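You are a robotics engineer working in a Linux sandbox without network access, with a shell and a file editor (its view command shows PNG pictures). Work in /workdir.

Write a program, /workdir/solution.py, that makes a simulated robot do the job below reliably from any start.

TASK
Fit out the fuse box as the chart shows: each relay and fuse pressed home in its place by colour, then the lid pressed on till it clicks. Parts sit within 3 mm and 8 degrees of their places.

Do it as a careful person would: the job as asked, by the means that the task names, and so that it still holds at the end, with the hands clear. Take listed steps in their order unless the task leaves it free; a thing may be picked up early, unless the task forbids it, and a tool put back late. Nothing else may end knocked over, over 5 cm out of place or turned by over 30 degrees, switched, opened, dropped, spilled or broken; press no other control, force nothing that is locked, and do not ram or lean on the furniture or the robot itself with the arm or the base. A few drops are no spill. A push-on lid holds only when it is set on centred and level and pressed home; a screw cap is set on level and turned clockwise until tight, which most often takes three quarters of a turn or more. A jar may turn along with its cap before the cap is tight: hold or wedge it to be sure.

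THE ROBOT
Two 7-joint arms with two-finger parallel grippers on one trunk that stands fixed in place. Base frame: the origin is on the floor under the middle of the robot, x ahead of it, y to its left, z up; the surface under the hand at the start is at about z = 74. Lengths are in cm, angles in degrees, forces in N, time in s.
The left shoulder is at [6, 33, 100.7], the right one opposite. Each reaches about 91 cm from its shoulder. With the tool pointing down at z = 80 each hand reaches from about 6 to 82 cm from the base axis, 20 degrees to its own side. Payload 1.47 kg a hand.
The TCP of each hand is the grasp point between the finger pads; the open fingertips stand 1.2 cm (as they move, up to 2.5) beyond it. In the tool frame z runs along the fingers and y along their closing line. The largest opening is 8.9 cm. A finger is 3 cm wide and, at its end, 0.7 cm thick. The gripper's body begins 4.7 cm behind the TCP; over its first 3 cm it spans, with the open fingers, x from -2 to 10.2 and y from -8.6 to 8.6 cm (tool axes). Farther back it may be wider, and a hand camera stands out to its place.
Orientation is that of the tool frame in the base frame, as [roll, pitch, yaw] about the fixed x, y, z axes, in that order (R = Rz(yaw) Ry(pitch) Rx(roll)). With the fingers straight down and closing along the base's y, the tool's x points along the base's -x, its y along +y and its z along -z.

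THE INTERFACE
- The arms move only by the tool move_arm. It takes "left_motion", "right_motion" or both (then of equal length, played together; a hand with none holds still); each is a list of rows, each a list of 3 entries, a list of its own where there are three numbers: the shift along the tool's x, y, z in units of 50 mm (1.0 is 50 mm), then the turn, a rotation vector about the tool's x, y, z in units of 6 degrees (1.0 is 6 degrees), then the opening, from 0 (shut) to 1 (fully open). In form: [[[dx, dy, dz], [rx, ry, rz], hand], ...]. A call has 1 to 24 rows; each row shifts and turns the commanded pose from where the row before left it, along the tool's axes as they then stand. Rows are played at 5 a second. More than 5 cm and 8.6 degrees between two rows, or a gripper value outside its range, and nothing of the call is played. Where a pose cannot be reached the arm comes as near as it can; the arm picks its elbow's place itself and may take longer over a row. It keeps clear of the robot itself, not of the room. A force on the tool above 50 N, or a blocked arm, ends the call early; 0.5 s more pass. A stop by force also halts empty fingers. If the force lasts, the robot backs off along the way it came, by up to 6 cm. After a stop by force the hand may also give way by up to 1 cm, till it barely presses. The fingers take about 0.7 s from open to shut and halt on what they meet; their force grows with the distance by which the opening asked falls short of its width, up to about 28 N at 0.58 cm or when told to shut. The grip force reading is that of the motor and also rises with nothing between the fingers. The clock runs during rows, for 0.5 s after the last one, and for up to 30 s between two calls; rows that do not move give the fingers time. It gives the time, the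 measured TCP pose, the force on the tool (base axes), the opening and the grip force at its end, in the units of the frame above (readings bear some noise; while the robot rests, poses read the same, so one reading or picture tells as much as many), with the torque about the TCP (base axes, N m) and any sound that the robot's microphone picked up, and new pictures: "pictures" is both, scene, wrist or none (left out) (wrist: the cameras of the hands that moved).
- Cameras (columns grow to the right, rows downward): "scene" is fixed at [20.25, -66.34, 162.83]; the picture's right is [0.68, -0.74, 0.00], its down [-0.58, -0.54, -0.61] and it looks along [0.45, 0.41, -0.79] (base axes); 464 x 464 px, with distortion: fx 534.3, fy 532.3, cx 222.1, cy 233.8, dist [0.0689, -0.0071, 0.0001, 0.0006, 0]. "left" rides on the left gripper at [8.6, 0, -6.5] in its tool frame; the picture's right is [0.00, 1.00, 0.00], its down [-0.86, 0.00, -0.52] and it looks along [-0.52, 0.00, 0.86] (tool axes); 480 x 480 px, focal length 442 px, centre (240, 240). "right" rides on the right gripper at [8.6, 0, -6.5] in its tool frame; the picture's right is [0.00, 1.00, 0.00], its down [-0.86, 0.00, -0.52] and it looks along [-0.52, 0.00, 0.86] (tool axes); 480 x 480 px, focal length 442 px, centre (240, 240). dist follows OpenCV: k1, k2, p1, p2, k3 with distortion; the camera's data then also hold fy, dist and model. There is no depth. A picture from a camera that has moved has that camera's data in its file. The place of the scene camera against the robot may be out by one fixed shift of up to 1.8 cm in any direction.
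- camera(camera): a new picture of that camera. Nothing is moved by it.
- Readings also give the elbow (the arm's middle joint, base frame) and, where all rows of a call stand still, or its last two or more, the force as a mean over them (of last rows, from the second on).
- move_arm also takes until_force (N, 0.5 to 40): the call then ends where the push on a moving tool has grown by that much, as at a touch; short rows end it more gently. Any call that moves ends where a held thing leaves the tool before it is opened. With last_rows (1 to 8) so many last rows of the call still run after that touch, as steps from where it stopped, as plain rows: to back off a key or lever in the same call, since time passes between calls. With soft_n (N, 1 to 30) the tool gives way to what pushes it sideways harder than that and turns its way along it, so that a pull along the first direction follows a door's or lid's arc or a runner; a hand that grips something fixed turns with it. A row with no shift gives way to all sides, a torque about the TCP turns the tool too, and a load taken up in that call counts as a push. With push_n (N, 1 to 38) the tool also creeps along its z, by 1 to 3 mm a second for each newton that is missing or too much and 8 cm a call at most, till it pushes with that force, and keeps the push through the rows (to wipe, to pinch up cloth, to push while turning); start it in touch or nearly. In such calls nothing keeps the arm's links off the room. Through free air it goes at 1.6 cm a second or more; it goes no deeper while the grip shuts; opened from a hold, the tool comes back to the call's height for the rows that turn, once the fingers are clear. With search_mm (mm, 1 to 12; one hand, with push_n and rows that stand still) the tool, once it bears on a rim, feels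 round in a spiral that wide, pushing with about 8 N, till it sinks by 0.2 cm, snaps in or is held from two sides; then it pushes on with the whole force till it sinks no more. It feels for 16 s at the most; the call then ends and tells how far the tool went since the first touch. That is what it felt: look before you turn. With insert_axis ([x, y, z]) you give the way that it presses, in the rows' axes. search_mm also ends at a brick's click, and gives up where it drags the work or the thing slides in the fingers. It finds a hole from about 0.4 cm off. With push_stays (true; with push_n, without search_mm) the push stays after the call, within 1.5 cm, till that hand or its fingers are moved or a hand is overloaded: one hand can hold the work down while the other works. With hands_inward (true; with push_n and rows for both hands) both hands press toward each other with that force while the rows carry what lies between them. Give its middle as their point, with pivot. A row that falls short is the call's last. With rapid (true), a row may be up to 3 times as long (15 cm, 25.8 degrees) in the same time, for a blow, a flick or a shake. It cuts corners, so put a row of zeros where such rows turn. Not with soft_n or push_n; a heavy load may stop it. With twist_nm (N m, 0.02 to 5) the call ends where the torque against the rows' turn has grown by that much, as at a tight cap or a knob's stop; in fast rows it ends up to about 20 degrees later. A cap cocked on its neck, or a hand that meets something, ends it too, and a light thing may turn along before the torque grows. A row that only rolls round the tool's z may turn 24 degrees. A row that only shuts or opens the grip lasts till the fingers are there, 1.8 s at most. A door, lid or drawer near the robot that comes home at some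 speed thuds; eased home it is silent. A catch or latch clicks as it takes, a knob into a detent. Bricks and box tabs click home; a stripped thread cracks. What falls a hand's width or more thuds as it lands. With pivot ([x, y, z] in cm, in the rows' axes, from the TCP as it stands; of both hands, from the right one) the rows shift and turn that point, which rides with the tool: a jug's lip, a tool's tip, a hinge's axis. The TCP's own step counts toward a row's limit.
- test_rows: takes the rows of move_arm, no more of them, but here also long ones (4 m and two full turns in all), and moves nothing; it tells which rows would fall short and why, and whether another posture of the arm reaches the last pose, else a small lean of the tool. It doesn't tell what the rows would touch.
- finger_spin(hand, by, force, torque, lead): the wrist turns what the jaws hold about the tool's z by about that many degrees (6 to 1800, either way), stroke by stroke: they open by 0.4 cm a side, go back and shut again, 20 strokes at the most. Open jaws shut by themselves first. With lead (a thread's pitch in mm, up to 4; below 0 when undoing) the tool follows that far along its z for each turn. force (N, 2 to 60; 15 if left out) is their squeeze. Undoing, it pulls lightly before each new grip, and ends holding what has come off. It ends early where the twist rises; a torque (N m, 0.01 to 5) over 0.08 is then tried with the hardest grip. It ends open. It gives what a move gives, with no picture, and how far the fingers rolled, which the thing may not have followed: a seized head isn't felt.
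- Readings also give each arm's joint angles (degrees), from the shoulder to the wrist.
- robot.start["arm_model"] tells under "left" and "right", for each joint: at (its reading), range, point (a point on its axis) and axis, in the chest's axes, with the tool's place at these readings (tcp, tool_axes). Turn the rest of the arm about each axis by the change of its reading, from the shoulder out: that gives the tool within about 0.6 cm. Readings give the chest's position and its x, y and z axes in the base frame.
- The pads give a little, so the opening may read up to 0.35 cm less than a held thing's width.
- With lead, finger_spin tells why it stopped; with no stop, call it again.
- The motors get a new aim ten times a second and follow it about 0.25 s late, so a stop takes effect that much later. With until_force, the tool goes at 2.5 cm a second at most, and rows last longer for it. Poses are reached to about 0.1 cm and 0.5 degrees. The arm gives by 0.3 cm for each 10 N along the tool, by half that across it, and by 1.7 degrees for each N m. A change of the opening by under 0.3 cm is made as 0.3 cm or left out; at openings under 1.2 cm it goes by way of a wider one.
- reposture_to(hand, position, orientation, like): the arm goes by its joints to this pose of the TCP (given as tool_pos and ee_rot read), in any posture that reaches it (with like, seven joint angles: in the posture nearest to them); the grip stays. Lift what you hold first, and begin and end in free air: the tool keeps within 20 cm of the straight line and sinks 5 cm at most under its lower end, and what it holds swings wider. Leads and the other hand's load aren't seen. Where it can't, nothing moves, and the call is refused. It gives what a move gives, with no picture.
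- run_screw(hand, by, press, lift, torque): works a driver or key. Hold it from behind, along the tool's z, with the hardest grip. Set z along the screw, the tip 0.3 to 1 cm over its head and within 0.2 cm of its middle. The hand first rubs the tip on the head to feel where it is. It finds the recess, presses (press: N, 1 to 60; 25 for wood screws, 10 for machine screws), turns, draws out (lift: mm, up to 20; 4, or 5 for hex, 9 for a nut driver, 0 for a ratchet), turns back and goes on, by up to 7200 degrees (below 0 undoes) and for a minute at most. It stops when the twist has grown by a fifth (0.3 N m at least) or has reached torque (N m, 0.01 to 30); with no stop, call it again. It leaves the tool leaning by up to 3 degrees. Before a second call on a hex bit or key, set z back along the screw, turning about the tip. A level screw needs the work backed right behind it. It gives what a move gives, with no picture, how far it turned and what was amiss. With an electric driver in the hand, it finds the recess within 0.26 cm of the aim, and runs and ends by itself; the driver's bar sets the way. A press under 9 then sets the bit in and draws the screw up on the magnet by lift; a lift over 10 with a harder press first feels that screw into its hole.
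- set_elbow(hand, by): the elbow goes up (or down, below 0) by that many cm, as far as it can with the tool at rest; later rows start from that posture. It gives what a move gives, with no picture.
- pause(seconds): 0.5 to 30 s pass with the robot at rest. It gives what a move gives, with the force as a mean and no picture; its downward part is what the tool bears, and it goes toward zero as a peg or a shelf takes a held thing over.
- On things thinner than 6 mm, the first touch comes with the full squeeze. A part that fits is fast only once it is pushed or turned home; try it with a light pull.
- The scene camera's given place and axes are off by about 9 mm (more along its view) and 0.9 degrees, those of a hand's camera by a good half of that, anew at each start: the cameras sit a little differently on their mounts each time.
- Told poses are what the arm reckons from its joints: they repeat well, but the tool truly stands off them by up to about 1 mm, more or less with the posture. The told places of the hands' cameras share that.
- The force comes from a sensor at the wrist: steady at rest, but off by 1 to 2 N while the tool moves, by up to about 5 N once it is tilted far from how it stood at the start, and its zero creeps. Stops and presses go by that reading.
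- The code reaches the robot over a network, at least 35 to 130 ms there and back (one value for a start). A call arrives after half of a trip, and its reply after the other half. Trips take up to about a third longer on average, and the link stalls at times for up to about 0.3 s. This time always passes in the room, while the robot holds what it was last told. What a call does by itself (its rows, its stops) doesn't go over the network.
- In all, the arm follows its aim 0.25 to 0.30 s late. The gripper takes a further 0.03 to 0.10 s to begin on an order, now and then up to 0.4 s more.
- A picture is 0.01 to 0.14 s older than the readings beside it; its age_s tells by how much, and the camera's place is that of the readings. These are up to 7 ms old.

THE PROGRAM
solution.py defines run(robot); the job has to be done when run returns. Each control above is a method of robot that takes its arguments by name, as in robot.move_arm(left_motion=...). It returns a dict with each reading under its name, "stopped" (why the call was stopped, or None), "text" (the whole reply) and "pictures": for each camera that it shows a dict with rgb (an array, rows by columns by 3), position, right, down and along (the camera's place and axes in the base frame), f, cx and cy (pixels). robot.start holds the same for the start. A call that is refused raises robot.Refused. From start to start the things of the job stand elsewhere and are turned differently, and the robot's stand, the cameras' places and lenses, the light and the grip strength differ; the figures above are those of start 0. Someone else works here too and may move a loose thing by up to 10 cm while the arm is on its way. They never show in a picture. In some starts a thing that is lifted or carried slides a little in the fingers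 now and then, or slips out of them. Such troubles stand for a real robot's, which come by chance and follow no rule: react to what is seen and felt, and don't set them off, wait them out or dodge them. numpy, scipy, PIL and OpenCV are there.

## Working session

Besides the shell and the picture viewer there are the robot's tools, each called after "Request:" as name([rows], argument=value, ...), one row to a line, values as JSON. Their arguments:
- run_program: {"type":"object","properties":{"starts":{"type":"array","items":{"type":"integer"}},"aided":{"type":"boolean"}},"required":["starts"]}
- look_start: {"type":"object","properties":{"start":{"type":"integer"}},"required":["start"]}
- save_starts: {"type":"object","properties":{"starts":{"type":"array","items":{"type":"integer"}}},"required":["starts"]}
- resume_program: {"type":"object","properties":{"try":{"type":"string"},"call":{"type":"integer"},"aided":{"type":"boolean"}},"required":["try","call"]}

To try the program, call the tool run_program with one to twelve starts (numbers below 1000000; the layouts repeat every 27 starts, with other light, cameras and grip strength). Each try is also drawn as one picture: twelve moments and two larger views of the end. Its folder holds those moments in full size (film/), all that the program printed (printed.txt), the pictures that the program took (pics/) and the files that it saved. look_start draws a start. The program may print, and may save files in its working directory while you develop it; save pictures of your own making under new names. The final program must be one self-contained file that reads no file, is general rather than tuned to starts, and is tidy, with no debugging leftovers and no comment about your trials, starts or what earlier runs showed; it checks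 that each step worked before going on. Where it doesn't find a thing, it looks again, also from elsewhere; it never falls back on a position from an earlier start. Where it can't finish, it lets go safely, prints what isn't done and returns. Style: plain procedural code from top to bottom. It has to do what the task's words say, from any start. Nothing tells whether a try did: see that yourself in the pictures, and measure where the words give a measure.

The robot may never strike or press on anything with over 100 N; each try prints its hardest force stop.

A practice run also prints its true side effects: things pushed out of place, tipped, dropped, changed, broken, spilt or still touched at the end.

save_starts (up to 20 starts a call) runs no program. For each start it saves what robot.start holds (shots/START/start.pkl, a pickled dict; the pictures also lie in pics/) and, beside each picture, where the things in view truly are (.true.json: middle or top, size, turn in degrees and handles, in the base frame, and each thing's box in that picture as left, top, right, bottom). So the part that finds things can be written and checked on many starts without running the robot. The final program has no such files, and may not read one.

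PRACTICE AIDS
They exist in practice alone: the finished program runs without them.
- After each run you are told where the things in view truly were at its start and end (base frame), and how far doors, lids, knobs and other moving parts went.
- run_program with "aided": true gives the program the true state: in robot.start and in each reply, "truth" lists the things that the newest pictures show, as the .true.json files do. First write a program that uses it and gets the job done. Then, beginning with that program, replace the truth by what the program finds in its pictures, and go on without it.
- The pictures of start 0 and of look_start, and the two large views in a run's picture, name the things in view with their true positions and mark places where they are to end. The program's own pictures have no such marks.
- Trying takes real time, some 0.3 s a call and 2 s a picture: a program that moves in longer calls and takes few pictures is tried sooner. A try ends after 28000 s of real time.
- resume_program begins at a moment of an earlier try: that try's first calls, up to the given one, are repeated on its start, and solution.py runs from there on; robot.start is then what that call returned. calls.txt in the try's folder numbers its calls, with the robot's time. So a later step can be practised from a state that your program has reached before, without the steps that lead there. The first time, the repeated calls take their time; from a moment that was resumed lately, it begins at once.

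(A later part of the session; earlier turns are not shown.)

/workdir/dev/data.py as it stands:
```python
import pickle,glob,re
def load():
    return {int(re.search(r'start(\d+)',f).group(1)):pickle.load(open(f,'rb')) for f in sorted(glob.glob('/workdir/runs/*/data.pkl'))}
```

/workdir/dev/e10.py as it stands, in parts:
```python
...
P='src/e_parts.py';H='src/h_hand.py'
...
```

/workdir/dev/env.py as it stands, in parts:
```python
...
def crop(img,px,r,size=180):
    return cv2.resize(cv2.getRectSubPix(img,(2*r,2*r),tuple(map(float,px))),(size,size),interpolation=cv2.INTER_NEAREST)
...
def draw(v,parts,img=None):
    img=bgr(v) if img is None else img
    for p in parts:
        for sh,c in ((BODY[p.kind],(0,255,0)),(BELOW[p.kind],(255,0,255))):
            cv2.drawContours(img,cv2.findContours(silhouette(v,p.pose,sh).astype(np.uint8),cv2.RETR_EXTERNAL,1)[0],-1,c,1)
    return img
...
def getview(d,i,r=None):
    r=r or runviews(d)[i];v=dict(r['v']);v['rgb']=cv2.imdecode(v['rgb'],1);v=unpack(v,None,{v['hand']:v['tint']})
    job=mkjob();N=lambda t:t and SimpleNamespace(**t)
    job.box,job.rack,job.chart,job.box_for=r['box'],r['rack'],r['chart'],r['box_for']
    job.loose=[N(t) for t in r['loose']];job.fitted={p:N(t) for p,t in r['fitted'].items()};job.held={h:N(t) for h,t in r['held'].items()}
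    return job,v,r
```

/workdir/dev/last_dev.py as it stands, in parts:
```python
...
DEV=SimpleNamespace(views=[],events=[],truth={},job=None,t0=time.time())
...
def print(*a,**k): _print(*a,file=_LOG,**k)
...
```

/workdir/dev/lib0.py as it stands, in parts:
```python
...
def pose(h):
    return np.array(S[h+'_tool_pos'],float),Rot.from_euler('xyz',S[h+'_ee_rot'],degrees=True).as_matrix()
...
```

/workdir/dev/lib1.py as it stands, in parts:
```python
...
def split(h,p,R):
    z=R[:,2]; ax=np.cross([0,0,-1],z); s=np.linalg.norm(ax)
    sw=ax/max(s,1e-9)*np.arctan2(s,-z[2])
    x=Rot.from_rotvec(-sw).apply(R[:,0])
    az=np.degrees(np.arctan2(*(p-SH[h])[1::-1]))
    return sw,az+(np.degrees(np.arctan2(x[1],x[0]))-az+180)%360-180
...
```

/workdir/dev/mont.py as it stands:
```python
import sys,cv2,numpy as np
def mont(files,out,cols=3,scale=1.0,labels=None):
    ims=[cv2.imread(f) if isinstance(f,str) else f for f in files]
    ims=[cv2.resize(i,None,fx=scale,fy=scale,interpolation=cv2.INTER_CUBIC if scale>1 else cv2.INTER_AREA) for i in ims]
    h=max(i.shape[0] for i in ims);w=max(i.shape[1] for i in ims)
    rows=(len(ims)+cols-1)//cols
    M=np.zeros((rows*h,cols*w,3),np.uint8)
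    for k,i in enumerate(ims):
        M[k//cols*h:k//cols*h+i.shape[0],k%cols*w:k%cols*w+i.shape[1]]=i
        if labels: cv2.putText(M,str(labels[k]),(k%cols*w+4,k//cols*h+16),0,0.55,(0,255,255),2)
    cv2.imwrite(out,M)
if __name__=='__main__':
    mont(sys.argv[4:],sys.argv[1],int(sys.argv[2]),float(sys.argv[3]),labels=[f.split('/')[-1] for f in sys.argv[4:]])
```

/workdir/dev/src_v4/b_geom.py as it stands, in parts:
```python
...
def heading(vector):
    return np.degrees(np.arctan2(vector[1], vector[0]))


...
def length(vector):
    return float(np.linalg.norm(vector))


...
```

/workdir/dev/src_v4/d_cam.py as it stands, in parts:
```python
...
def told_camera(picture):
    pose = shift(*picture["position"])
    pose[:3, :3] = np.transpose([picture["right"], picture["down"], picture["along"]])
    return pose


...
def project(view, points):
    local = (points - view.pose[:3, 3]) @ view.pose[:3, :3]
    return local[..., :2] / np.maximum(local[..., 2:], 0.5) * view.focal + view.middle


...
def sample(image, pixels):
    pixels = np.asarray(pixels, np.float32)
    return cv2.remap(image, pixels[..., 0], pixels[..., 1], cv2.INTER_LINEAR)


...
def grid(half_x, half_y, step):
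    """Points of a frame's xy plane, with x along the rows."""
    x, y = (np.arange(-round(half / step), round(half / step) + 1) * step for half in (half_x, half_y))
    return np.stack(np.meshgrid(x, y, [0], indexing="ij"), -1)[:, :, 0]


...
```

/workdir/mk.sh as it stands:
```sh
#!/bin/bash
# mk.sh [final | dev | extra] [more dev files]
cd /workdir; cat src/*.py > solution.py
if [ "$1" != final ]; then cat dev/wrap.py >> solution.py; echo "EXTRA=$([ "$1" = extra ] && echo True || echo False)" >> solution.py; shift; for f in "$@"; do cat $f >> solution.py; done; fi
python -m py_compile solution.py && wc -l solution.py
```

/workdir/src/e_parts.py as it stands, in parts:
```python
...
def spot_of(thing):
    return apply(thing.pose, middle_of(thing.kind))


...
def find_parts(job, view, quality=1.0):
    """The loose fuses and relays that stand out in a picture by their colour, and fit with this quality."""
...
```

```bash
cd /workdir && for d in 029_start138 023_start111 022_start30 016_start3; do echo == $d; grep -n -A3 "blue flat \[6[2-5]" runs/$d/log.txt | grep -v inspect | grep -v "^--" | cut -c1-170 | head -24; done
```

```text
== 029_start138
44:[687 c424] F8 blue flat [63.55  2.39 74.41]  -> set_down right cost 5.5 tilt 10 open 4.7 cpu 4 v39 k418
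45-[708 c432]     closed right 2.17 28.0 [3.6, 0.2, 1.0]
46-F8: the right hand has no proper grip on the blue fuse
48:[724 c442] F8 blue flat [63.38  2.36 74.41]  -> set_down left cost 5.8 tilt -10 open 4.7 cpu 4 v41 k437
49-[739 c449]     closed left 2.17 27.9 [5.8, -0.8, 1.8]
50-F8: the left hand has no proper grip on the blue fuse
52:[764 c464] F8 blue flat [63.33  2.38 74.41]  -> set_down left cost 6.8 tilt 10 open 5.3 cpu 4 v43 k458
53-[777 c469]     move_arm {} None | heard None F 9 []
54-[777 c469]     closed left 2.2 27.9 [7.8, 2.0, 4.2]
55-F8: the left hand has no proper grip on the blue fuse
57:[802 c485] F8 blue flat [63.43  2.52 74.41]  -> set_down right cost 6.2 tilt 10 open 4.7 cpu 4 v45 k478
58-[823 c494]     closed right 2.2 27.7 [0.9, -0.8, 5.3]
59-F8: the right hand has no proper grip on the blue fuse
61:[835 c504] F8 blue flat [63.05  2.47 74.41]  -> set_down left cost 8.2 tilt -10 open 4.7 cpu 4 v47 k499
62-[852 c512]     closed left 3.46 28.1 [-0.5, 0.3, 1.0]
63-[873 c525] F8 blue flat [46.99  4.09 74.41]  -> hand_over left cost 3.8 tilt -0 open 4.1 cpu 0 v48 k520
64-[882 c530]     closed left 2.93 27.4 [-0.4, 0.0, 0.6]
== 023_start111
54:[720 c364] F2 blue flat [63.58  2.45 74.41]  -> set_down right cost 5.5 tilt 10 open 4.7 cpu 5 v40 k360
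55-[739 c370]     closed right 2.21 28.1 [4.9, -0.2, 1.7]
56-F2: the right hand has no proper grip on the blue fuse
58:[750 c379] F2 blue flat [63.4   2.4  74.41]  -> set_down left cost 5.7 tilt -0 open 4.7 cpu 6 v42 k375
59-[766 c384]     closed left 0.0 19.9 [1.3, 1.2, 4.1]
60-F2: the left hand has no proper grip on the blue fuse
== 022_start30
41:[611 c323] F8 blue flat [63.57  2.42 74.41] true-est [ 0.06 -0.06  0.03] tilt 87 yaw -0 -> set_down right cost 5.4 tilt 10 open 4.7 cpu 6 v39 k319
42-[630 c328]     closed right 2.2 27.3 [3.5, -0.5, 3.3]
43-F8: the right hand has no proper grip on the blue fuse
45:[641 c337] F8 blue flat [63.36  2.46 74.41] true-est [ 0.07 -0.01  0.03] tilt 87 yaw -1 -> set_down left cost 5.8 tilt -10 open 4.7 cpu 7 v41 k333
46-[658 c341]     closed left 0.0 22.2 [1.6, -0.4, 6.0]
47-F8: the left hand has no proper grip on the blue fuse
== 016_start3
77:[797 c433] F2 blue flat [63.59  2.38 74.41] true-est [0.04 0.08 0.03] tilt 87 yaw -0 -> set_down right cost 5.5 tilt 15 open 4.1 cpu 5 v67 k429
78-[814 c439]     closed right 2.21 28.2 [3.1, -0.9, 3.4]
79-Traceback (most recent call last):
80-  File "solution.py", line 1506, in attempt
```

```bash
cd /workdir/dev && cat > q15.py <<'EOF'
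from env import *
d='029_start138';I=[];L=[]
for i in (39,41,43,45,47):
    job,v,r=getview(d,i);P=[p for p in find_parts(job,v) if p.colour=='blue' and p.rest=='flat'];p=P[0]
    print(i,spot_of(p),heading(p.pose[:,2]),heading(p.pose[:,0]))
    I.append(crop(draw(v,P),project(v,spot_of(p)),110,300));L.append(i)
print(job.box[:3,3],heading(job.box[:,0]),job.rack[:3,3])
mont(I,'/workdir/v/a.png',5,1,L)
EOF
python q15.py; cat p1.py | cut -c1-250
```

```text
39 [63.55  2.39 74.41] -3.91887656556345 86.08112343443656
41 [63.38  2.36 74.41] -5.011107296766234 84.98889270323377
43 [63.33  2.38 74.41] -7.126873878789824 82.87312612121018
45 [63.43  2.52 74.41] 1.0910959677566772 91.09109596775669
47 [63.05  2.47 74.41] -0.8594916331478797 89.14050836685212
[ 67.95 -14.99  78.43] -0.0898609807832705 [61.43 13.49 75.7 ]
# p1.py run:view:place ...  plan offline from a close look
from env import *
import env,time
def fulljob(d,i):
    j,v,r=getview(d,i);J=pickle.load(open(f'/workdir/runs/{d}/jobs.pkl','rb'))
    k,b=[e for e in J if e[0]<=r['call']][-1];job=SimpleNamespace(**pickle.loads(b));job.loose=j.loose;job.fitted=j.fitted
    return job,v,k
if __name__=='__main__':
  for a in sys.argv[1:]:
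    d,i,place=a.split(':');job,v,k=fulljob(d,int(i));env.look_at=lambda *a,**k:v;t0=time.time()
    job.effort=0;job.setbacks=1;th=look_closely(job,place,1)
    if not th: print(a,'not found');continue
    try: p,act=next_step(job,th,place);print(a,'k',k,th.rest,act.__name__,p.thing.colour,p.thing.kind,p.hand,round(p.cost,1),p.opening,round(time.time()-t0))
    except Setback as s: print(a,'k',k,th.rest,s,[(round(c,1),s[:2]) for c,s in free_spots(job,th)],round(time.time()-t0))
```

View /workdir/v/a.png

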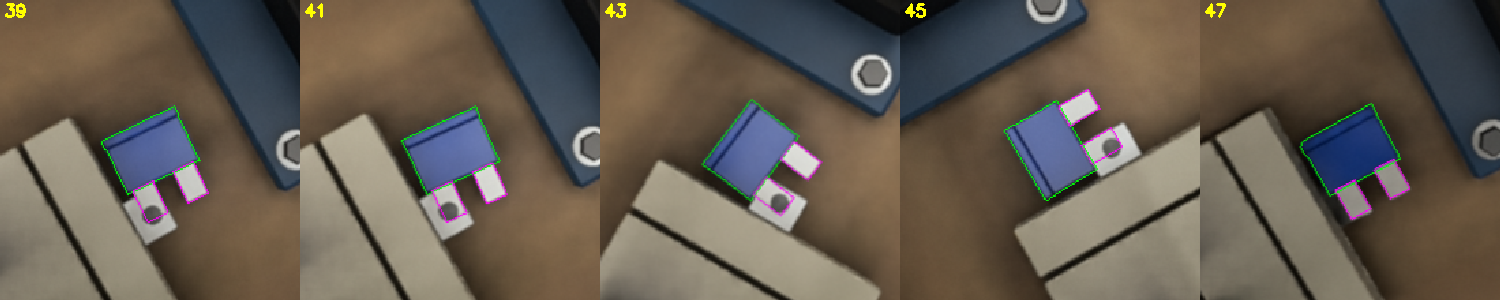

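```bash
cd /workdir && ./mk.sh final && awk 'length>120' solution.py | wc -l && cat > dev/lint.py <<'EOF'
import ast,re
s=open('/workdir/solution.py').read();t=ast.parse(s)
names=[n.name for n in t.body if isinstance(n,(ast.FunctionDef,ast.ClassDef))]+[x.id for n in t.body if isinstance(n,ast.Assign) for x in n.targets if isinstance(x,ast.Name)]+[a.asname or a.name for n in t.body if isinstance(n,(ast.Import,ast.ImportFrom)) for a in n.names]
used=[n.id for n in ast.walk(t) if isinstance(n,ast.Name) and isinstance(n.ctx,ast.Load)]
print('unused',[n for n in names if n not in used],'dups',[n for n in set(names) if names.count(n)>1])
for f in t.body:
    if isinstance(f,ast.FunctionDef):
        ld={n.id for n in ast.walk(f) if isinstance(n,ast.Name) and isinstance(n.ctx,ast.Load)}
        st={n.id for n in ast.walk(f) if isinstance(n,ast.Name) and isinstance(n.ctx,ast.Store)}|{a.arg for a in f.args.args}
        u=[n for n in st-ld if not n.startswith('_')]
        if u: print(f.name,u)
print(re.findall(r'.*(?:truth|open\(|pickle|DEV|TODO|debug).*',s))
EOF
python dev/lint.py
```

```text
1738 solution.py
0
unused ['run'] dups []
[]
```

Request:
run_program(starts=[144,145,146,147,148,149,150,152,153,154,155,156])

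```text
start 144: the program ran to its end; ended at 1081 s after 635 calls; force stops 0; side effects: none; picture: runs/030_start144/film.png
truly, at the start (base frame, cm): green fuse middle [41.4, 11.3, 74.4], turned -134.0 degrees; blue fuse middle [58.8, 14.9, 76.1], turned 90.0 degrees; yellow fuse middle [41.1, 21.9, 74.4], turned -139.0 degrees; red fuse middle [58.8, 18.5, 76.1], turned 90.0 degrees; orange fuse middle [47.1, 3.0, 74.4], turned 82.0 degrees; orange fuse middle [69.2, 33.4, 74.4], turned 169.0 degrees; green fuse middle [47.5, 16.0, 74.4], turned 121.0 degrees; blue fuse middle [58.8, 11.3, 76.1], turned 90.0 degrees; yellow fuse middle [56.4, 34.1, 74.4], turned -107.0 degrees; black relay middle [78.2, 12.0, 75.4], turned -63.0 degrees; grey relay middle [78.9, 29.1, 75.4], turned -141.0 degrees; white relay middle [68.5, 11.8, 75.4], turned 19.0 degrees; brown relay middle [69.1, 19.3, 75.4], turned 65.0 degrees; fuse box lid middle [56.7, -44.5, 77.1], turned -159.0 degrees; purple fuse middle [58.8, 22.1, 76.1], turned 90.0 degrees
truly, at the end (base frame, cm): green fuse middle [58.6, -2.8, 78.9], turned 90.0 degrees; orange fuse middle [58.6, -17.2, 78.9], turned 90.0 degrees; fuse box lid middle [63.0, -10.0, 80.3], turned -90.0 degrees
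The fuse box is fitted out and its lid is on.

start 145: the program ran to its end; ended at 1348 s after 783 calls; force stops 0; side effects: none; picture: runs/030_start145/film.png
truly, at the start (base frame, cm): green fuse middle [54.2, 8.5, 76.1], turned 90.0 degrees; blue fuse middle [58.8, 4.9, 76.1], turned 90.0 degrees; yellow fuse middle [66.6, 10.7, 74.4], turned -162.0 degrees; red fuse middle [58.8, 8.5, 76.1], turned 90.0 degrees; orange fuse middle [45.6, -10.3, 74.4], turned 21.0 degrees; orange fuse middle [56.0, 20.7, 74.4], turned -96.0 degrees; green fuse middle [54.2, 4.9, 76.1], turned 90.0 degrees; blue fuse middle [65.3, -0.7, 74.4], turned -172.0 degrees; yellow fuse middle [35.5, -3.5, 74.4], turned -61.0 degrees; black relay middle [75.3, -6.0, 75.4], turned -92.0 degrees; grey relay middle [79.1, 25.5, 75.4], turned 8.0 degrees; white relay middle [72.4, 0.5, 75.4], turned -24.0 degrees; brown relay middle [72.7, 14.6, 75.4], turned -71.0 degrees; fuse box lid middle [60.2, -56.9, 77.1], turned 103.0 degrees; purple fuse middle [58.8, 12.1, 76.1], turned 90.0 degrees
truly, at the end (base frame, cm): orange fuse middle [58.6, -27.2, 78.9], turned 90.0 degrees; fuse box lid middle [63.0, -20.0, 80.3], turned -90.0 degrees
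R3: the right hand has no proper grip on the white relay
F4: a thing slipped out of the fingers
The fuse box is fitted out and its lid is on.

start 146: the program ran to its end; ended at 945 s after 566 calls; force stops 0; side effects: none; picture: runs/030_start146/film.png
truly, at the start (base frame, cm): green fuse middle [54.2, 8.5, 76.1], turned 90.0 degrees; blue fuse middle [58.8, 4.9, 76.1], turned 90.0 degrees; yellow fuse middle [43.2, 18.5, 74.4], turned 146.0 degrees; red fuse middle [58.8, 8.5, 76.1], turned 90.0 degrees; orange fuse middle [54.2, 1.3, 76.1], turned 90.0 degrees; orange fuse middle [63.9, 25.0, 74.4], turned 42.0 degrees; green fuse middle [54.2, 4.9, 76.1], turned 90.0 degrees; blue fuse middle [58.8, 1.3, 76.1], turned 90.0 degrees; yellow fuse middle [52.0, 20.3, 74.4], turned -98.0 degrees; black relay middle [72.6, 4.8, 75.4], turned -21.0 degrees; grey relay middle [72.8, 18.4, 75.4], turned 76.0 degrees; white relay middle [67.0, 0.6, 75.4], turned -94.0 degrees; brown relay middle [79.0, 13.7, 75.4], turned -27.0 degrees; fuse box lid middle [50.7, -51.0, 77.1], turned 74.0 degrees; purple fuse middle [58.8, 12.1, 76.1], turned 90.0 degrees
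truly, at the end (base frame, cm): orange fuse middle [58.6, -27.2, 78.9], turned 90.0 degrees; fuse box lid middle [63.0, -20.0, 80.3], turned -90.0 degrees
The fuse box is fitted out and its lid is on.

start 147: the program ran to its end; ended at 1363 s after 764 calls; force stops 0; side effects: none; picture: runs/030_start147/film.png
truly, at the start (base frame, cm): green fuse middle [41.9, -3.1, 74.4], turned 179.0 degrees; blue fuse middle [70.5, 5.1, 74.4], turned 22.0 degrees; yellow fuse middle [42.5, 6.3, 74.4], turned 137.0 degrees; red fuse middle [63.8, 8.5, 76.1], turned 90.0 degrees; orange fuse middle [50.6, -13.1, 74.4], turned 77.0 degrees; orange fuse middle [69.4, 16.3, 74.4], turned 171.0 degrees; green fuse middle [59.2, 4.9, 76.1], turned 90.0 degrees; blue fuse middle [71.3, -5.0, 74.8], turned 103.0 degrees; yellow fuse middle [56.1, -4.4, 74.4], turned 61.0 degrees; black relay middle [77.2, 4.5, 75.4], turned -163.0 degrees; grey relay middle [80.7, 19.9, 75.4], turned -63.0 degrees; white relay middle [81.4, -13.1, 75.4], turned -52.0 degrees; brown relay middle [80.0, 11.3, 75.4], turned -107.0 degrees; fuse box lid middle [62.7, -53.0, 77.1], turned 21.0 degrees; purple fuse middle [63.8, 12.1, 76.1], turned 90.0 degrees
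truly, at the end (base frame, cm): red fuse middle [63.6, -23.6, 78.9], turned 90.0 degrees; fuse box lid middle [68.0, -20.0, 80.3], turned 90.0 degrees
R4: the left hand has no proper grip on the brown relay
F2: the left hand has no proper grip on the blue fuse
The fuse box is fitted out and its lid is on.

start 148: the program ran to its end; ended at 1211 s after 719 calls; force stops 0; side effects: none; picture: runs/030_start148/film.png
truly, at the start (base frame, cm): green fuse middle [54.2, 13.5, 76.1], turned 90.0 degrees; blue fuse middle [67.0, 6.0, 74.4], turned 149.0 degrees; yellow fuse middle [54.2, 20.7, 76.1], turned 90.0 degrees; red fuse middle [58.8, 13.5, 76.1], turned 90.0 degrees; orange fuse middle [54.2, 6.3, 76.1], turned 90.0 degrees; orange fuse middle [62.1, 27.3, 74.4], turned 148.0 degrees; green fuse middle [54.2, 9.9, 76.1], turned 90.0 degrees; blue fuse middle [58.8, 6.3, 76.1], turned 90.0 degrees; yellow fuse middle [54.2, 17.1, 76.1], turned 90.0 degrees; black relay middle [74.7, 4.9, 75.4], turned 103.0 degrees; grey relay middle [82.5, 14.9, 75.4], turned 142.0 degrees; white relay middle [79.4, -12.5, 75.4], turned 142.0 degrees; brown relay middle [66.5, 13.9, 75.4], turned -168.0 degrees; fuse box lid middle [65.0, -48.2, 77.1], turned -156.0 degrees; purple fuse middle [58.8, 17.1, 76.1], turned 90.0 degrees
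truly, at the end (base frame, cm): orange fuse middle [58.6, -22.2, 78.9], turned 90.0 degrees; fuse box lid middle [63.0, -15.0, 80.3], turned -90.0 degrees
R2: the left hand has no proper grip on the grey relay
R4: a thing slipped out of the fingers
The fuse box is fitted out and its lid is on.

start 149: the program ran to its end; ended at 1197 s after 696 calls; force stops 0; side effects: none; picture: runs/030_start149/film.png
truly, at the start (base frame, cm): green fuse middle [42.1, 11.1, 74.4], turned 127.0 degrees; blue fuse middle [58.8, 9.9, 76.1], turned 90.0 degrees; yellow fuse middle [40.6, 15.7, 74.4], turned -92.0 degrees; red fuse middle [58.8, 13.5, 76.1], turned 90.0 degrees; orange fuse middle [54.2, 6.3, 76.1], turned 90.0 degrees; orange fuse middle [56.8, 25.3, 74.6], turned 90.0 degrees; green fuse middle [47.0, -0.9, 74.4], turned -87.0 degrees; blue fuse middle [57.9, 1.7, 74.4], turned -99.0 degrees; yellow fuse middle [41.4, 4.7, 74.4], turned 22.0 degrees; black relay middle [71.5, 11.0, 75.4], turned 144.0 degrees; grey relay middle [53.5, 32.7, 75.4], turned 48.0 degrees; white relay middle [66.5, 4.7, 75.4], turned -180.0 degrees; brown relay middle [73.5, 21.4, 75.4], turned -143.0 degrees; fuse box lid middle [57.1, -42.4, 77.1], turned 159.0 degrees; purple fuse middle [58.8, 17.1, 76.1], turned 90.0 degrees
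truly, at the end (base frame, cm): orange fuse middle [58.6, -22.2, 78.9], turned 90.0 degrees; fuse box lid middle [63.0, -15.0, 80.3], turned -90.0 degrees
The fuse box is fitted out and its lid is on.

start 150: the program ran to its end; ended at 1212 s after 699 calls; force stops 0; side effects: none; picture: runs/030_start150/film.png
truly, at the start (base frame, cm): green fuse middle [54.2, 8.5, 76.1], turned 90.0 degrees; blue fuse middle [58.8, 4.9, 76.1], turned 90.0 degrees; yellow fuse middle [65.7, 20.0, 74.4], turned -59.0 degrees; red fuse middle [58.8, 8.5, 76.1], turned 90.0 degrees; orange fuse middle [54.2, 1.3, 76.1], turned 90.0 degrees; orange fuse middle [56.3, 25.5, 74.4], turned -58.0 degrees; green fuse middle [41.5, -0.5, 74.4], turned -180.0 degrees; blue fuse middle [58.8, 1.3, 76.1], turned 90.0 degrees; yellow fuse middle [46.6, 13.1, 74.4], turned 165.0 degrees; black relay middle [75.7, 0.5, 75.4], turned 92.0 degrees; grey relay middle [67.8, 27.3, 75.4], turned 171.0 degrees; white relay middle [68.2, 2.5, 75.4], turned 52.0 degrees; brown relay middle [66.5, 13.9, 75.4], turned 167.0 degrees; fuse box lid middle [58.1, -59.3, 77.1], turned 75.0 degrees; purple fuse middle [58.8, 12.1, 76.1], turned 90.0 degrees; fuse chart middle [92.1, -17.1, 87.3], turned -100.0 degrees
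truly, at the end (base frame, cm): orange fuse middle [58.6, -27.2, 78.9], turned 90.0 degrees; fuse box lid middle [63.0, -20.0, 80.3], turned -90.0 degrees
R2: the left hand has no proper grip on the grey relay
F1: a thing slipped out of the fingers
The fuse box is fitted out and its lid is on.

start 152: the program ran to its end; ended at 1005 s after 617 calls; force stops 0; side effects: none; picture: runs/030_start152/film.png
truly, at the start (base frame, cm): green fuse middle [40.5, 8.0, 74.4], turned 178.0 degrees; blue fuse middle [63.8, 9.9, 76.1], turned 90.0 degrees; yellow fuse middle [53.0, 20.4, 74.4], turned -41.0 degrees; red fuse middle [63.8, 13.5, 76.1], turned 90.0 degrees; orange fuse middle [53.6, -2.8, 74.4], turned 132.0 degrees; orange fuse middle [61.4, 24.7, 74.4], turned 95.0 degrees; green fuse middle [42.0, 2.4, 74.4], turned -161.0 degrees; blue fuse middle [63.8, 6.3, 76.1], turned 90.0 degrees; yellow fuse middle [50.8, 29.0, 74.4], turned -25.0 degrees; black relay middle [73.8, 6.8, 75.4], turned 37.0 degrees; grey relay middle [87.8, 11.9, 75.4], turned -2.0 degrees; white relay middle [72.0, 0.2, 75.5], turned 83.0 degrees; brown relay middle [69.8, 20.0, 75.9], turned 106.0 degrees; fuse box lid middle [60.8, -45.5, 77.1], turned -69.0 degrees; purple fuse middle [63.8, 17.1, 76.1], turned 90.0 degrees
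truly, at the end (base frame, cm): red fuse middle [63.6, -18.6, 78.9], turned 90.0 degrees; fuse box lid middle [68.0, -15.0, 80.3], turned 90.0 degrees
The fuse box is fitted out and its lid is on.

start 153: the program ran to its end; ended at 1089 s after 652 calls; force stops 0; side effects: none; picture: runs/030_start153/film.png
truly, at the start (base frame, cm): green fuse middle [59.2, 13.5, 76.1], turned 90.0 degrees; blue fuse middle [63.8, 9.9, 76.1], turned 90.0 degrees; yellow fuse middle [60.0, 26.2, 74.4], turned 83.0 degrees; red fuse middle [63.8, 13.5, 76.1], turned 90.0 degrees; orange fuse middle [48.0, -3.8, 74.4], turned 63.0 degrees; orange fuse middle [63.8, 20.7, 76.1], turned 90.0 degrees; green fuse middle [48.5, 9.9, 74.4], turned 34.0 degrees; blue fuse middle [65.0, -1.3, 75.0], turned 119.0 degrees; yellow fuse middle [51.2, 17.9, 74.4], turned 2.0 degrees; black relay middle [76.4, 10.0, 75.4], turned 35.0 degrees; grey relay middle [70.7, 31.1, 75.4], turned -65.0 degrees; white relay middle [82.0, 2.4, 75.4], turned 50.0 degrees; brown relay middle [72.3, 18.1, 75.4], turned -81.0 degrees; fuse box lid middle [67.0, -48.3, 77.1], turned -122.0 degrees; purple fuse middle [63.8, 17.1, 76.1], turned 90.0 degrees
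truly, at the end (base frame, cm): red fuse middle [63.6, -18.6, 78.9], turned 90.0 degrees; fuse box lid middle [68.0, -15.0, 80.3], turned -90.0 degrees
F8: the right hand has no proper grip on the blue fuse
The fuse box is fitted out and its lid is on.

start 154: the program ran to its end; ended at 1128 s after 673 calls; force stops 0; side effects: none; picture: runs/030_start154/film.png
truly, at the start (base frame, cm): green fuse middle [54.2, 18.5, 76.1], turned 90.0 degrees; blue fuse middle [58.8, 14.9, 76.1], turned 90.0 degrees; yellow fuse middle [54.2, 25.7, 76.1], turned 90.0 degrees; red fuse middle [58.8, 18.5, 76.1], turned 90.0 degrees; orange fuse middle [48.0, -1.9, 74.4], turned -97.0 degrees; orange fuse middle [66.3, 27.2, 74.4], turned 78.0 degrees; green fuse middle [36.2, 11.6, 74.4], turned -154.0 degrees; blue fuse middle [51.4, 4.4, 74.4], turned -15.0 degrees; yellow fuse middle [45.9, 21.3, 74.4], turned 4.0 degrees; black relay middle [79.0, 10.7, 75.4], turned 52.0 degrees; grey relay middle [65.5, 20.7, 75.4], turned -114.0 degrees; white relay middle [76.5, 3.3, 75.4], turned -108.0 degrees; brown relay middle [86.0, 12.1, 75.4], turned -93.0 degrees; fuse box lid middle [58.2, -40.5, 77.1], turned -162.0 degrees; purple fuse middle [58.8, 22.1, 76.1], turned 90.0 degrees
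truly, at the end (base frame, cm): red fuse middle [58.6, -13.6, 78.9], turned 90.0 degrees; fuse box lid middle [63.0, -10.0, 80.3], turned -90.0 degrees
The fuse box is fitted out and its lid is on.

start 155: the program ran to its end; ended at 1188 s after 669 calls; force stops 0; side effects: none; picture: runs/030_start155/film.png
truly, at the start (base frame, cm): green fuse middle [59.2, 18.5, 76.1], turned 90.0 degrees; blue fuse middle [63.8, 14.9, 76.1], turned 90.0 degrees; yellow fuse middle [36.4, 25.2, 74.4], turned 154.0 degrees; red fuse middle [63.8, 18.5, 76.1], turned 90.0 degrees; orange fuse middle [52.9, -2.4, 74.4], turned -161.0 degrees; orange fuse middle [70.4, 33.6, 74.4], turned -162.0 degrees; green fuse middle [52.9, 7.5, 74.4], turned -35.0 degrees; blue fuse middle [68.4, 7.9, 74.4], turned -163.0 degrees; yellow fuse middle [40.5, 11.5, 74.4], turned -51.0 degrees; black relay middle [74.3, 13.1, 75.9], turned 88.0 degrees; grey relay middle [83.3, 20.9, 75.4], turned -75.0 degrees; white relay middle [77.5, 7.3, 75.4], turned 117.0 degrees; brown relay middle [74.8, 23.0, 75.9], turned 119.0 degrees; fuse box lid middle [71.2, -46.1, 77.1], turned 7.0 degrees; purple fuse middle [63.8, 22.1, 76.1], turned 90.0 degrees
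truly, at the end (base frame, cm): orange fuse middle [63.6, -17.2, 78.9], turned 90.0 degrees; fuse box lid middle [68.0, -10.0, 80.3], turned 90.0 degrees
F8: a thing slipped out of the fingers
F8: a thing slipped out of the fingers
The fuse box is fitted out and its lid is on.

start 156: the program ran to its end; ended at 1381 s after 780 calls; force stops 0; side effects: none; picture: runs/030_start156/film.png
truly, at the start (base frame, cm): green fuse middle [45.0, 1.5, 74.4], turned 173.0 degrees; blue fuse middle [68.0, -1.1, 74.4], turned -2.0 degrees; yellow fuse middle [40.3, 0.7, 74.4], turned -93.0 degrees; red fuse middle [63.8, 3.5, 76.1], turned 90.0 degrees; orange fuse middle [52.6, -12.7, 74.4], turned -138.0 degrees; orange fuse middle [62.1, 15.3, 74.4], turned -69.0 degrees; green fuse middle [55.3, -0.7, 74.4], turned 1.0 degrees; blue fuse middle [61.2, -9.0, 74.4], turned -105.0 degrees; yellow fuse middle [47.7, 12.3, 74.4], turned 34.0 degrees; black relay middle [72.3, -2.3, 75.4], turned -100.0 degrees; grey relay middle [85.0, 3.8, 75.4], turned -48.0 degrees; white relay middle [80.2, -10.0, 75.4], turned 73.0 degrees; brown relay middle [78.1, 10.3, 75.4], turned 61.0 degrees; fuse box lid middle [58.9, -61.5, 77.1], turned 106.0 degrees; purple fuse middle [63.8, 7.1, 76.1], turned 90.0 degrees
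truly, at the end (base frame, cm): orange fuse middle [63.6, -32.2, 78.9], turned 90.0 degrees; fuse box lid middle [68.0, -25.0, 80.3], turned -90.0 degrees
R1: the right hand has no proper grip on the black relay
The fuse box is fitted out and its lid is on.
```

```bash
cd /workdir && ls runs/030_start144 && ls runs/030_start144/pics | tail -12 && cat $(ls runs/030_start144/pics/*.json | tail -1) | head -c 700; tail -3 runs/030_start144/calls.txt | cut -c1-200
```

```text
calls.txt
film
film.png
pics
printed.txt
solution.py
575_left.json
575_left.png
611_left.json
611_left.png
634_left.json
634_left.png
662_right.json
662_right.png
665_right.json
665_right.png
669_right.json
669_right.png
{"position": [74.44, -26.11, 101.13], "right": [0.5619, -0.805, 0.1903], "down": [-0.6379, -0.2753, 0.7193], "along": [-0.5267, -0.5256, -0.6682], "f": 442.5, "cx": 240.0, "cy": 240.0, "age_s": 0.027}633 1077.9 s move_arm
634 1079.3 s reposture_to
635 1080.6 s reposture_to
```

```bash
cd /workdir/dev && cat > insp2.py <<'EOF'
# insp2.py pattern: last picture that a final build took of the open box, rectified
from env import *
I=[];L=[]
for d in sorted(glob.glob('/workdir/runs/'+sys.argv[1])):
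    for f in sorted(glob.glob(d+'/pics/*.json'),key=lambda f:-int(f.split('/')[-1].split('_')[0])):
        c=json.load(open(f));p=np.add(c['position'],28*np.array(c['along']))
        b=np.array([round((p[0]-3)/5)*5+3,round(p[1]/5)*5,78.4])
        if length(p-b)<1.5 and -31<b[1]<-9 and 62<b[0]<74: break
    v=SimpleNamespace(pose=told_camera(c),focal=c['f'],middle=np.array([239.5,239.5]))
    px=project(v,grid(7.6,11,.066)+b+(0,0,2.3))[::-1,::-1]
    I.append((255*(sample(cv2.imread(f[:-4]+'png'),px)/255)**.7).astype(np.uint8));L.append(d.split('start')[-1])
mont(I,'/workdir/v/a.png',4,1,L)
EOF
python insp2.py '030_*'
```

```text
(no output)
```

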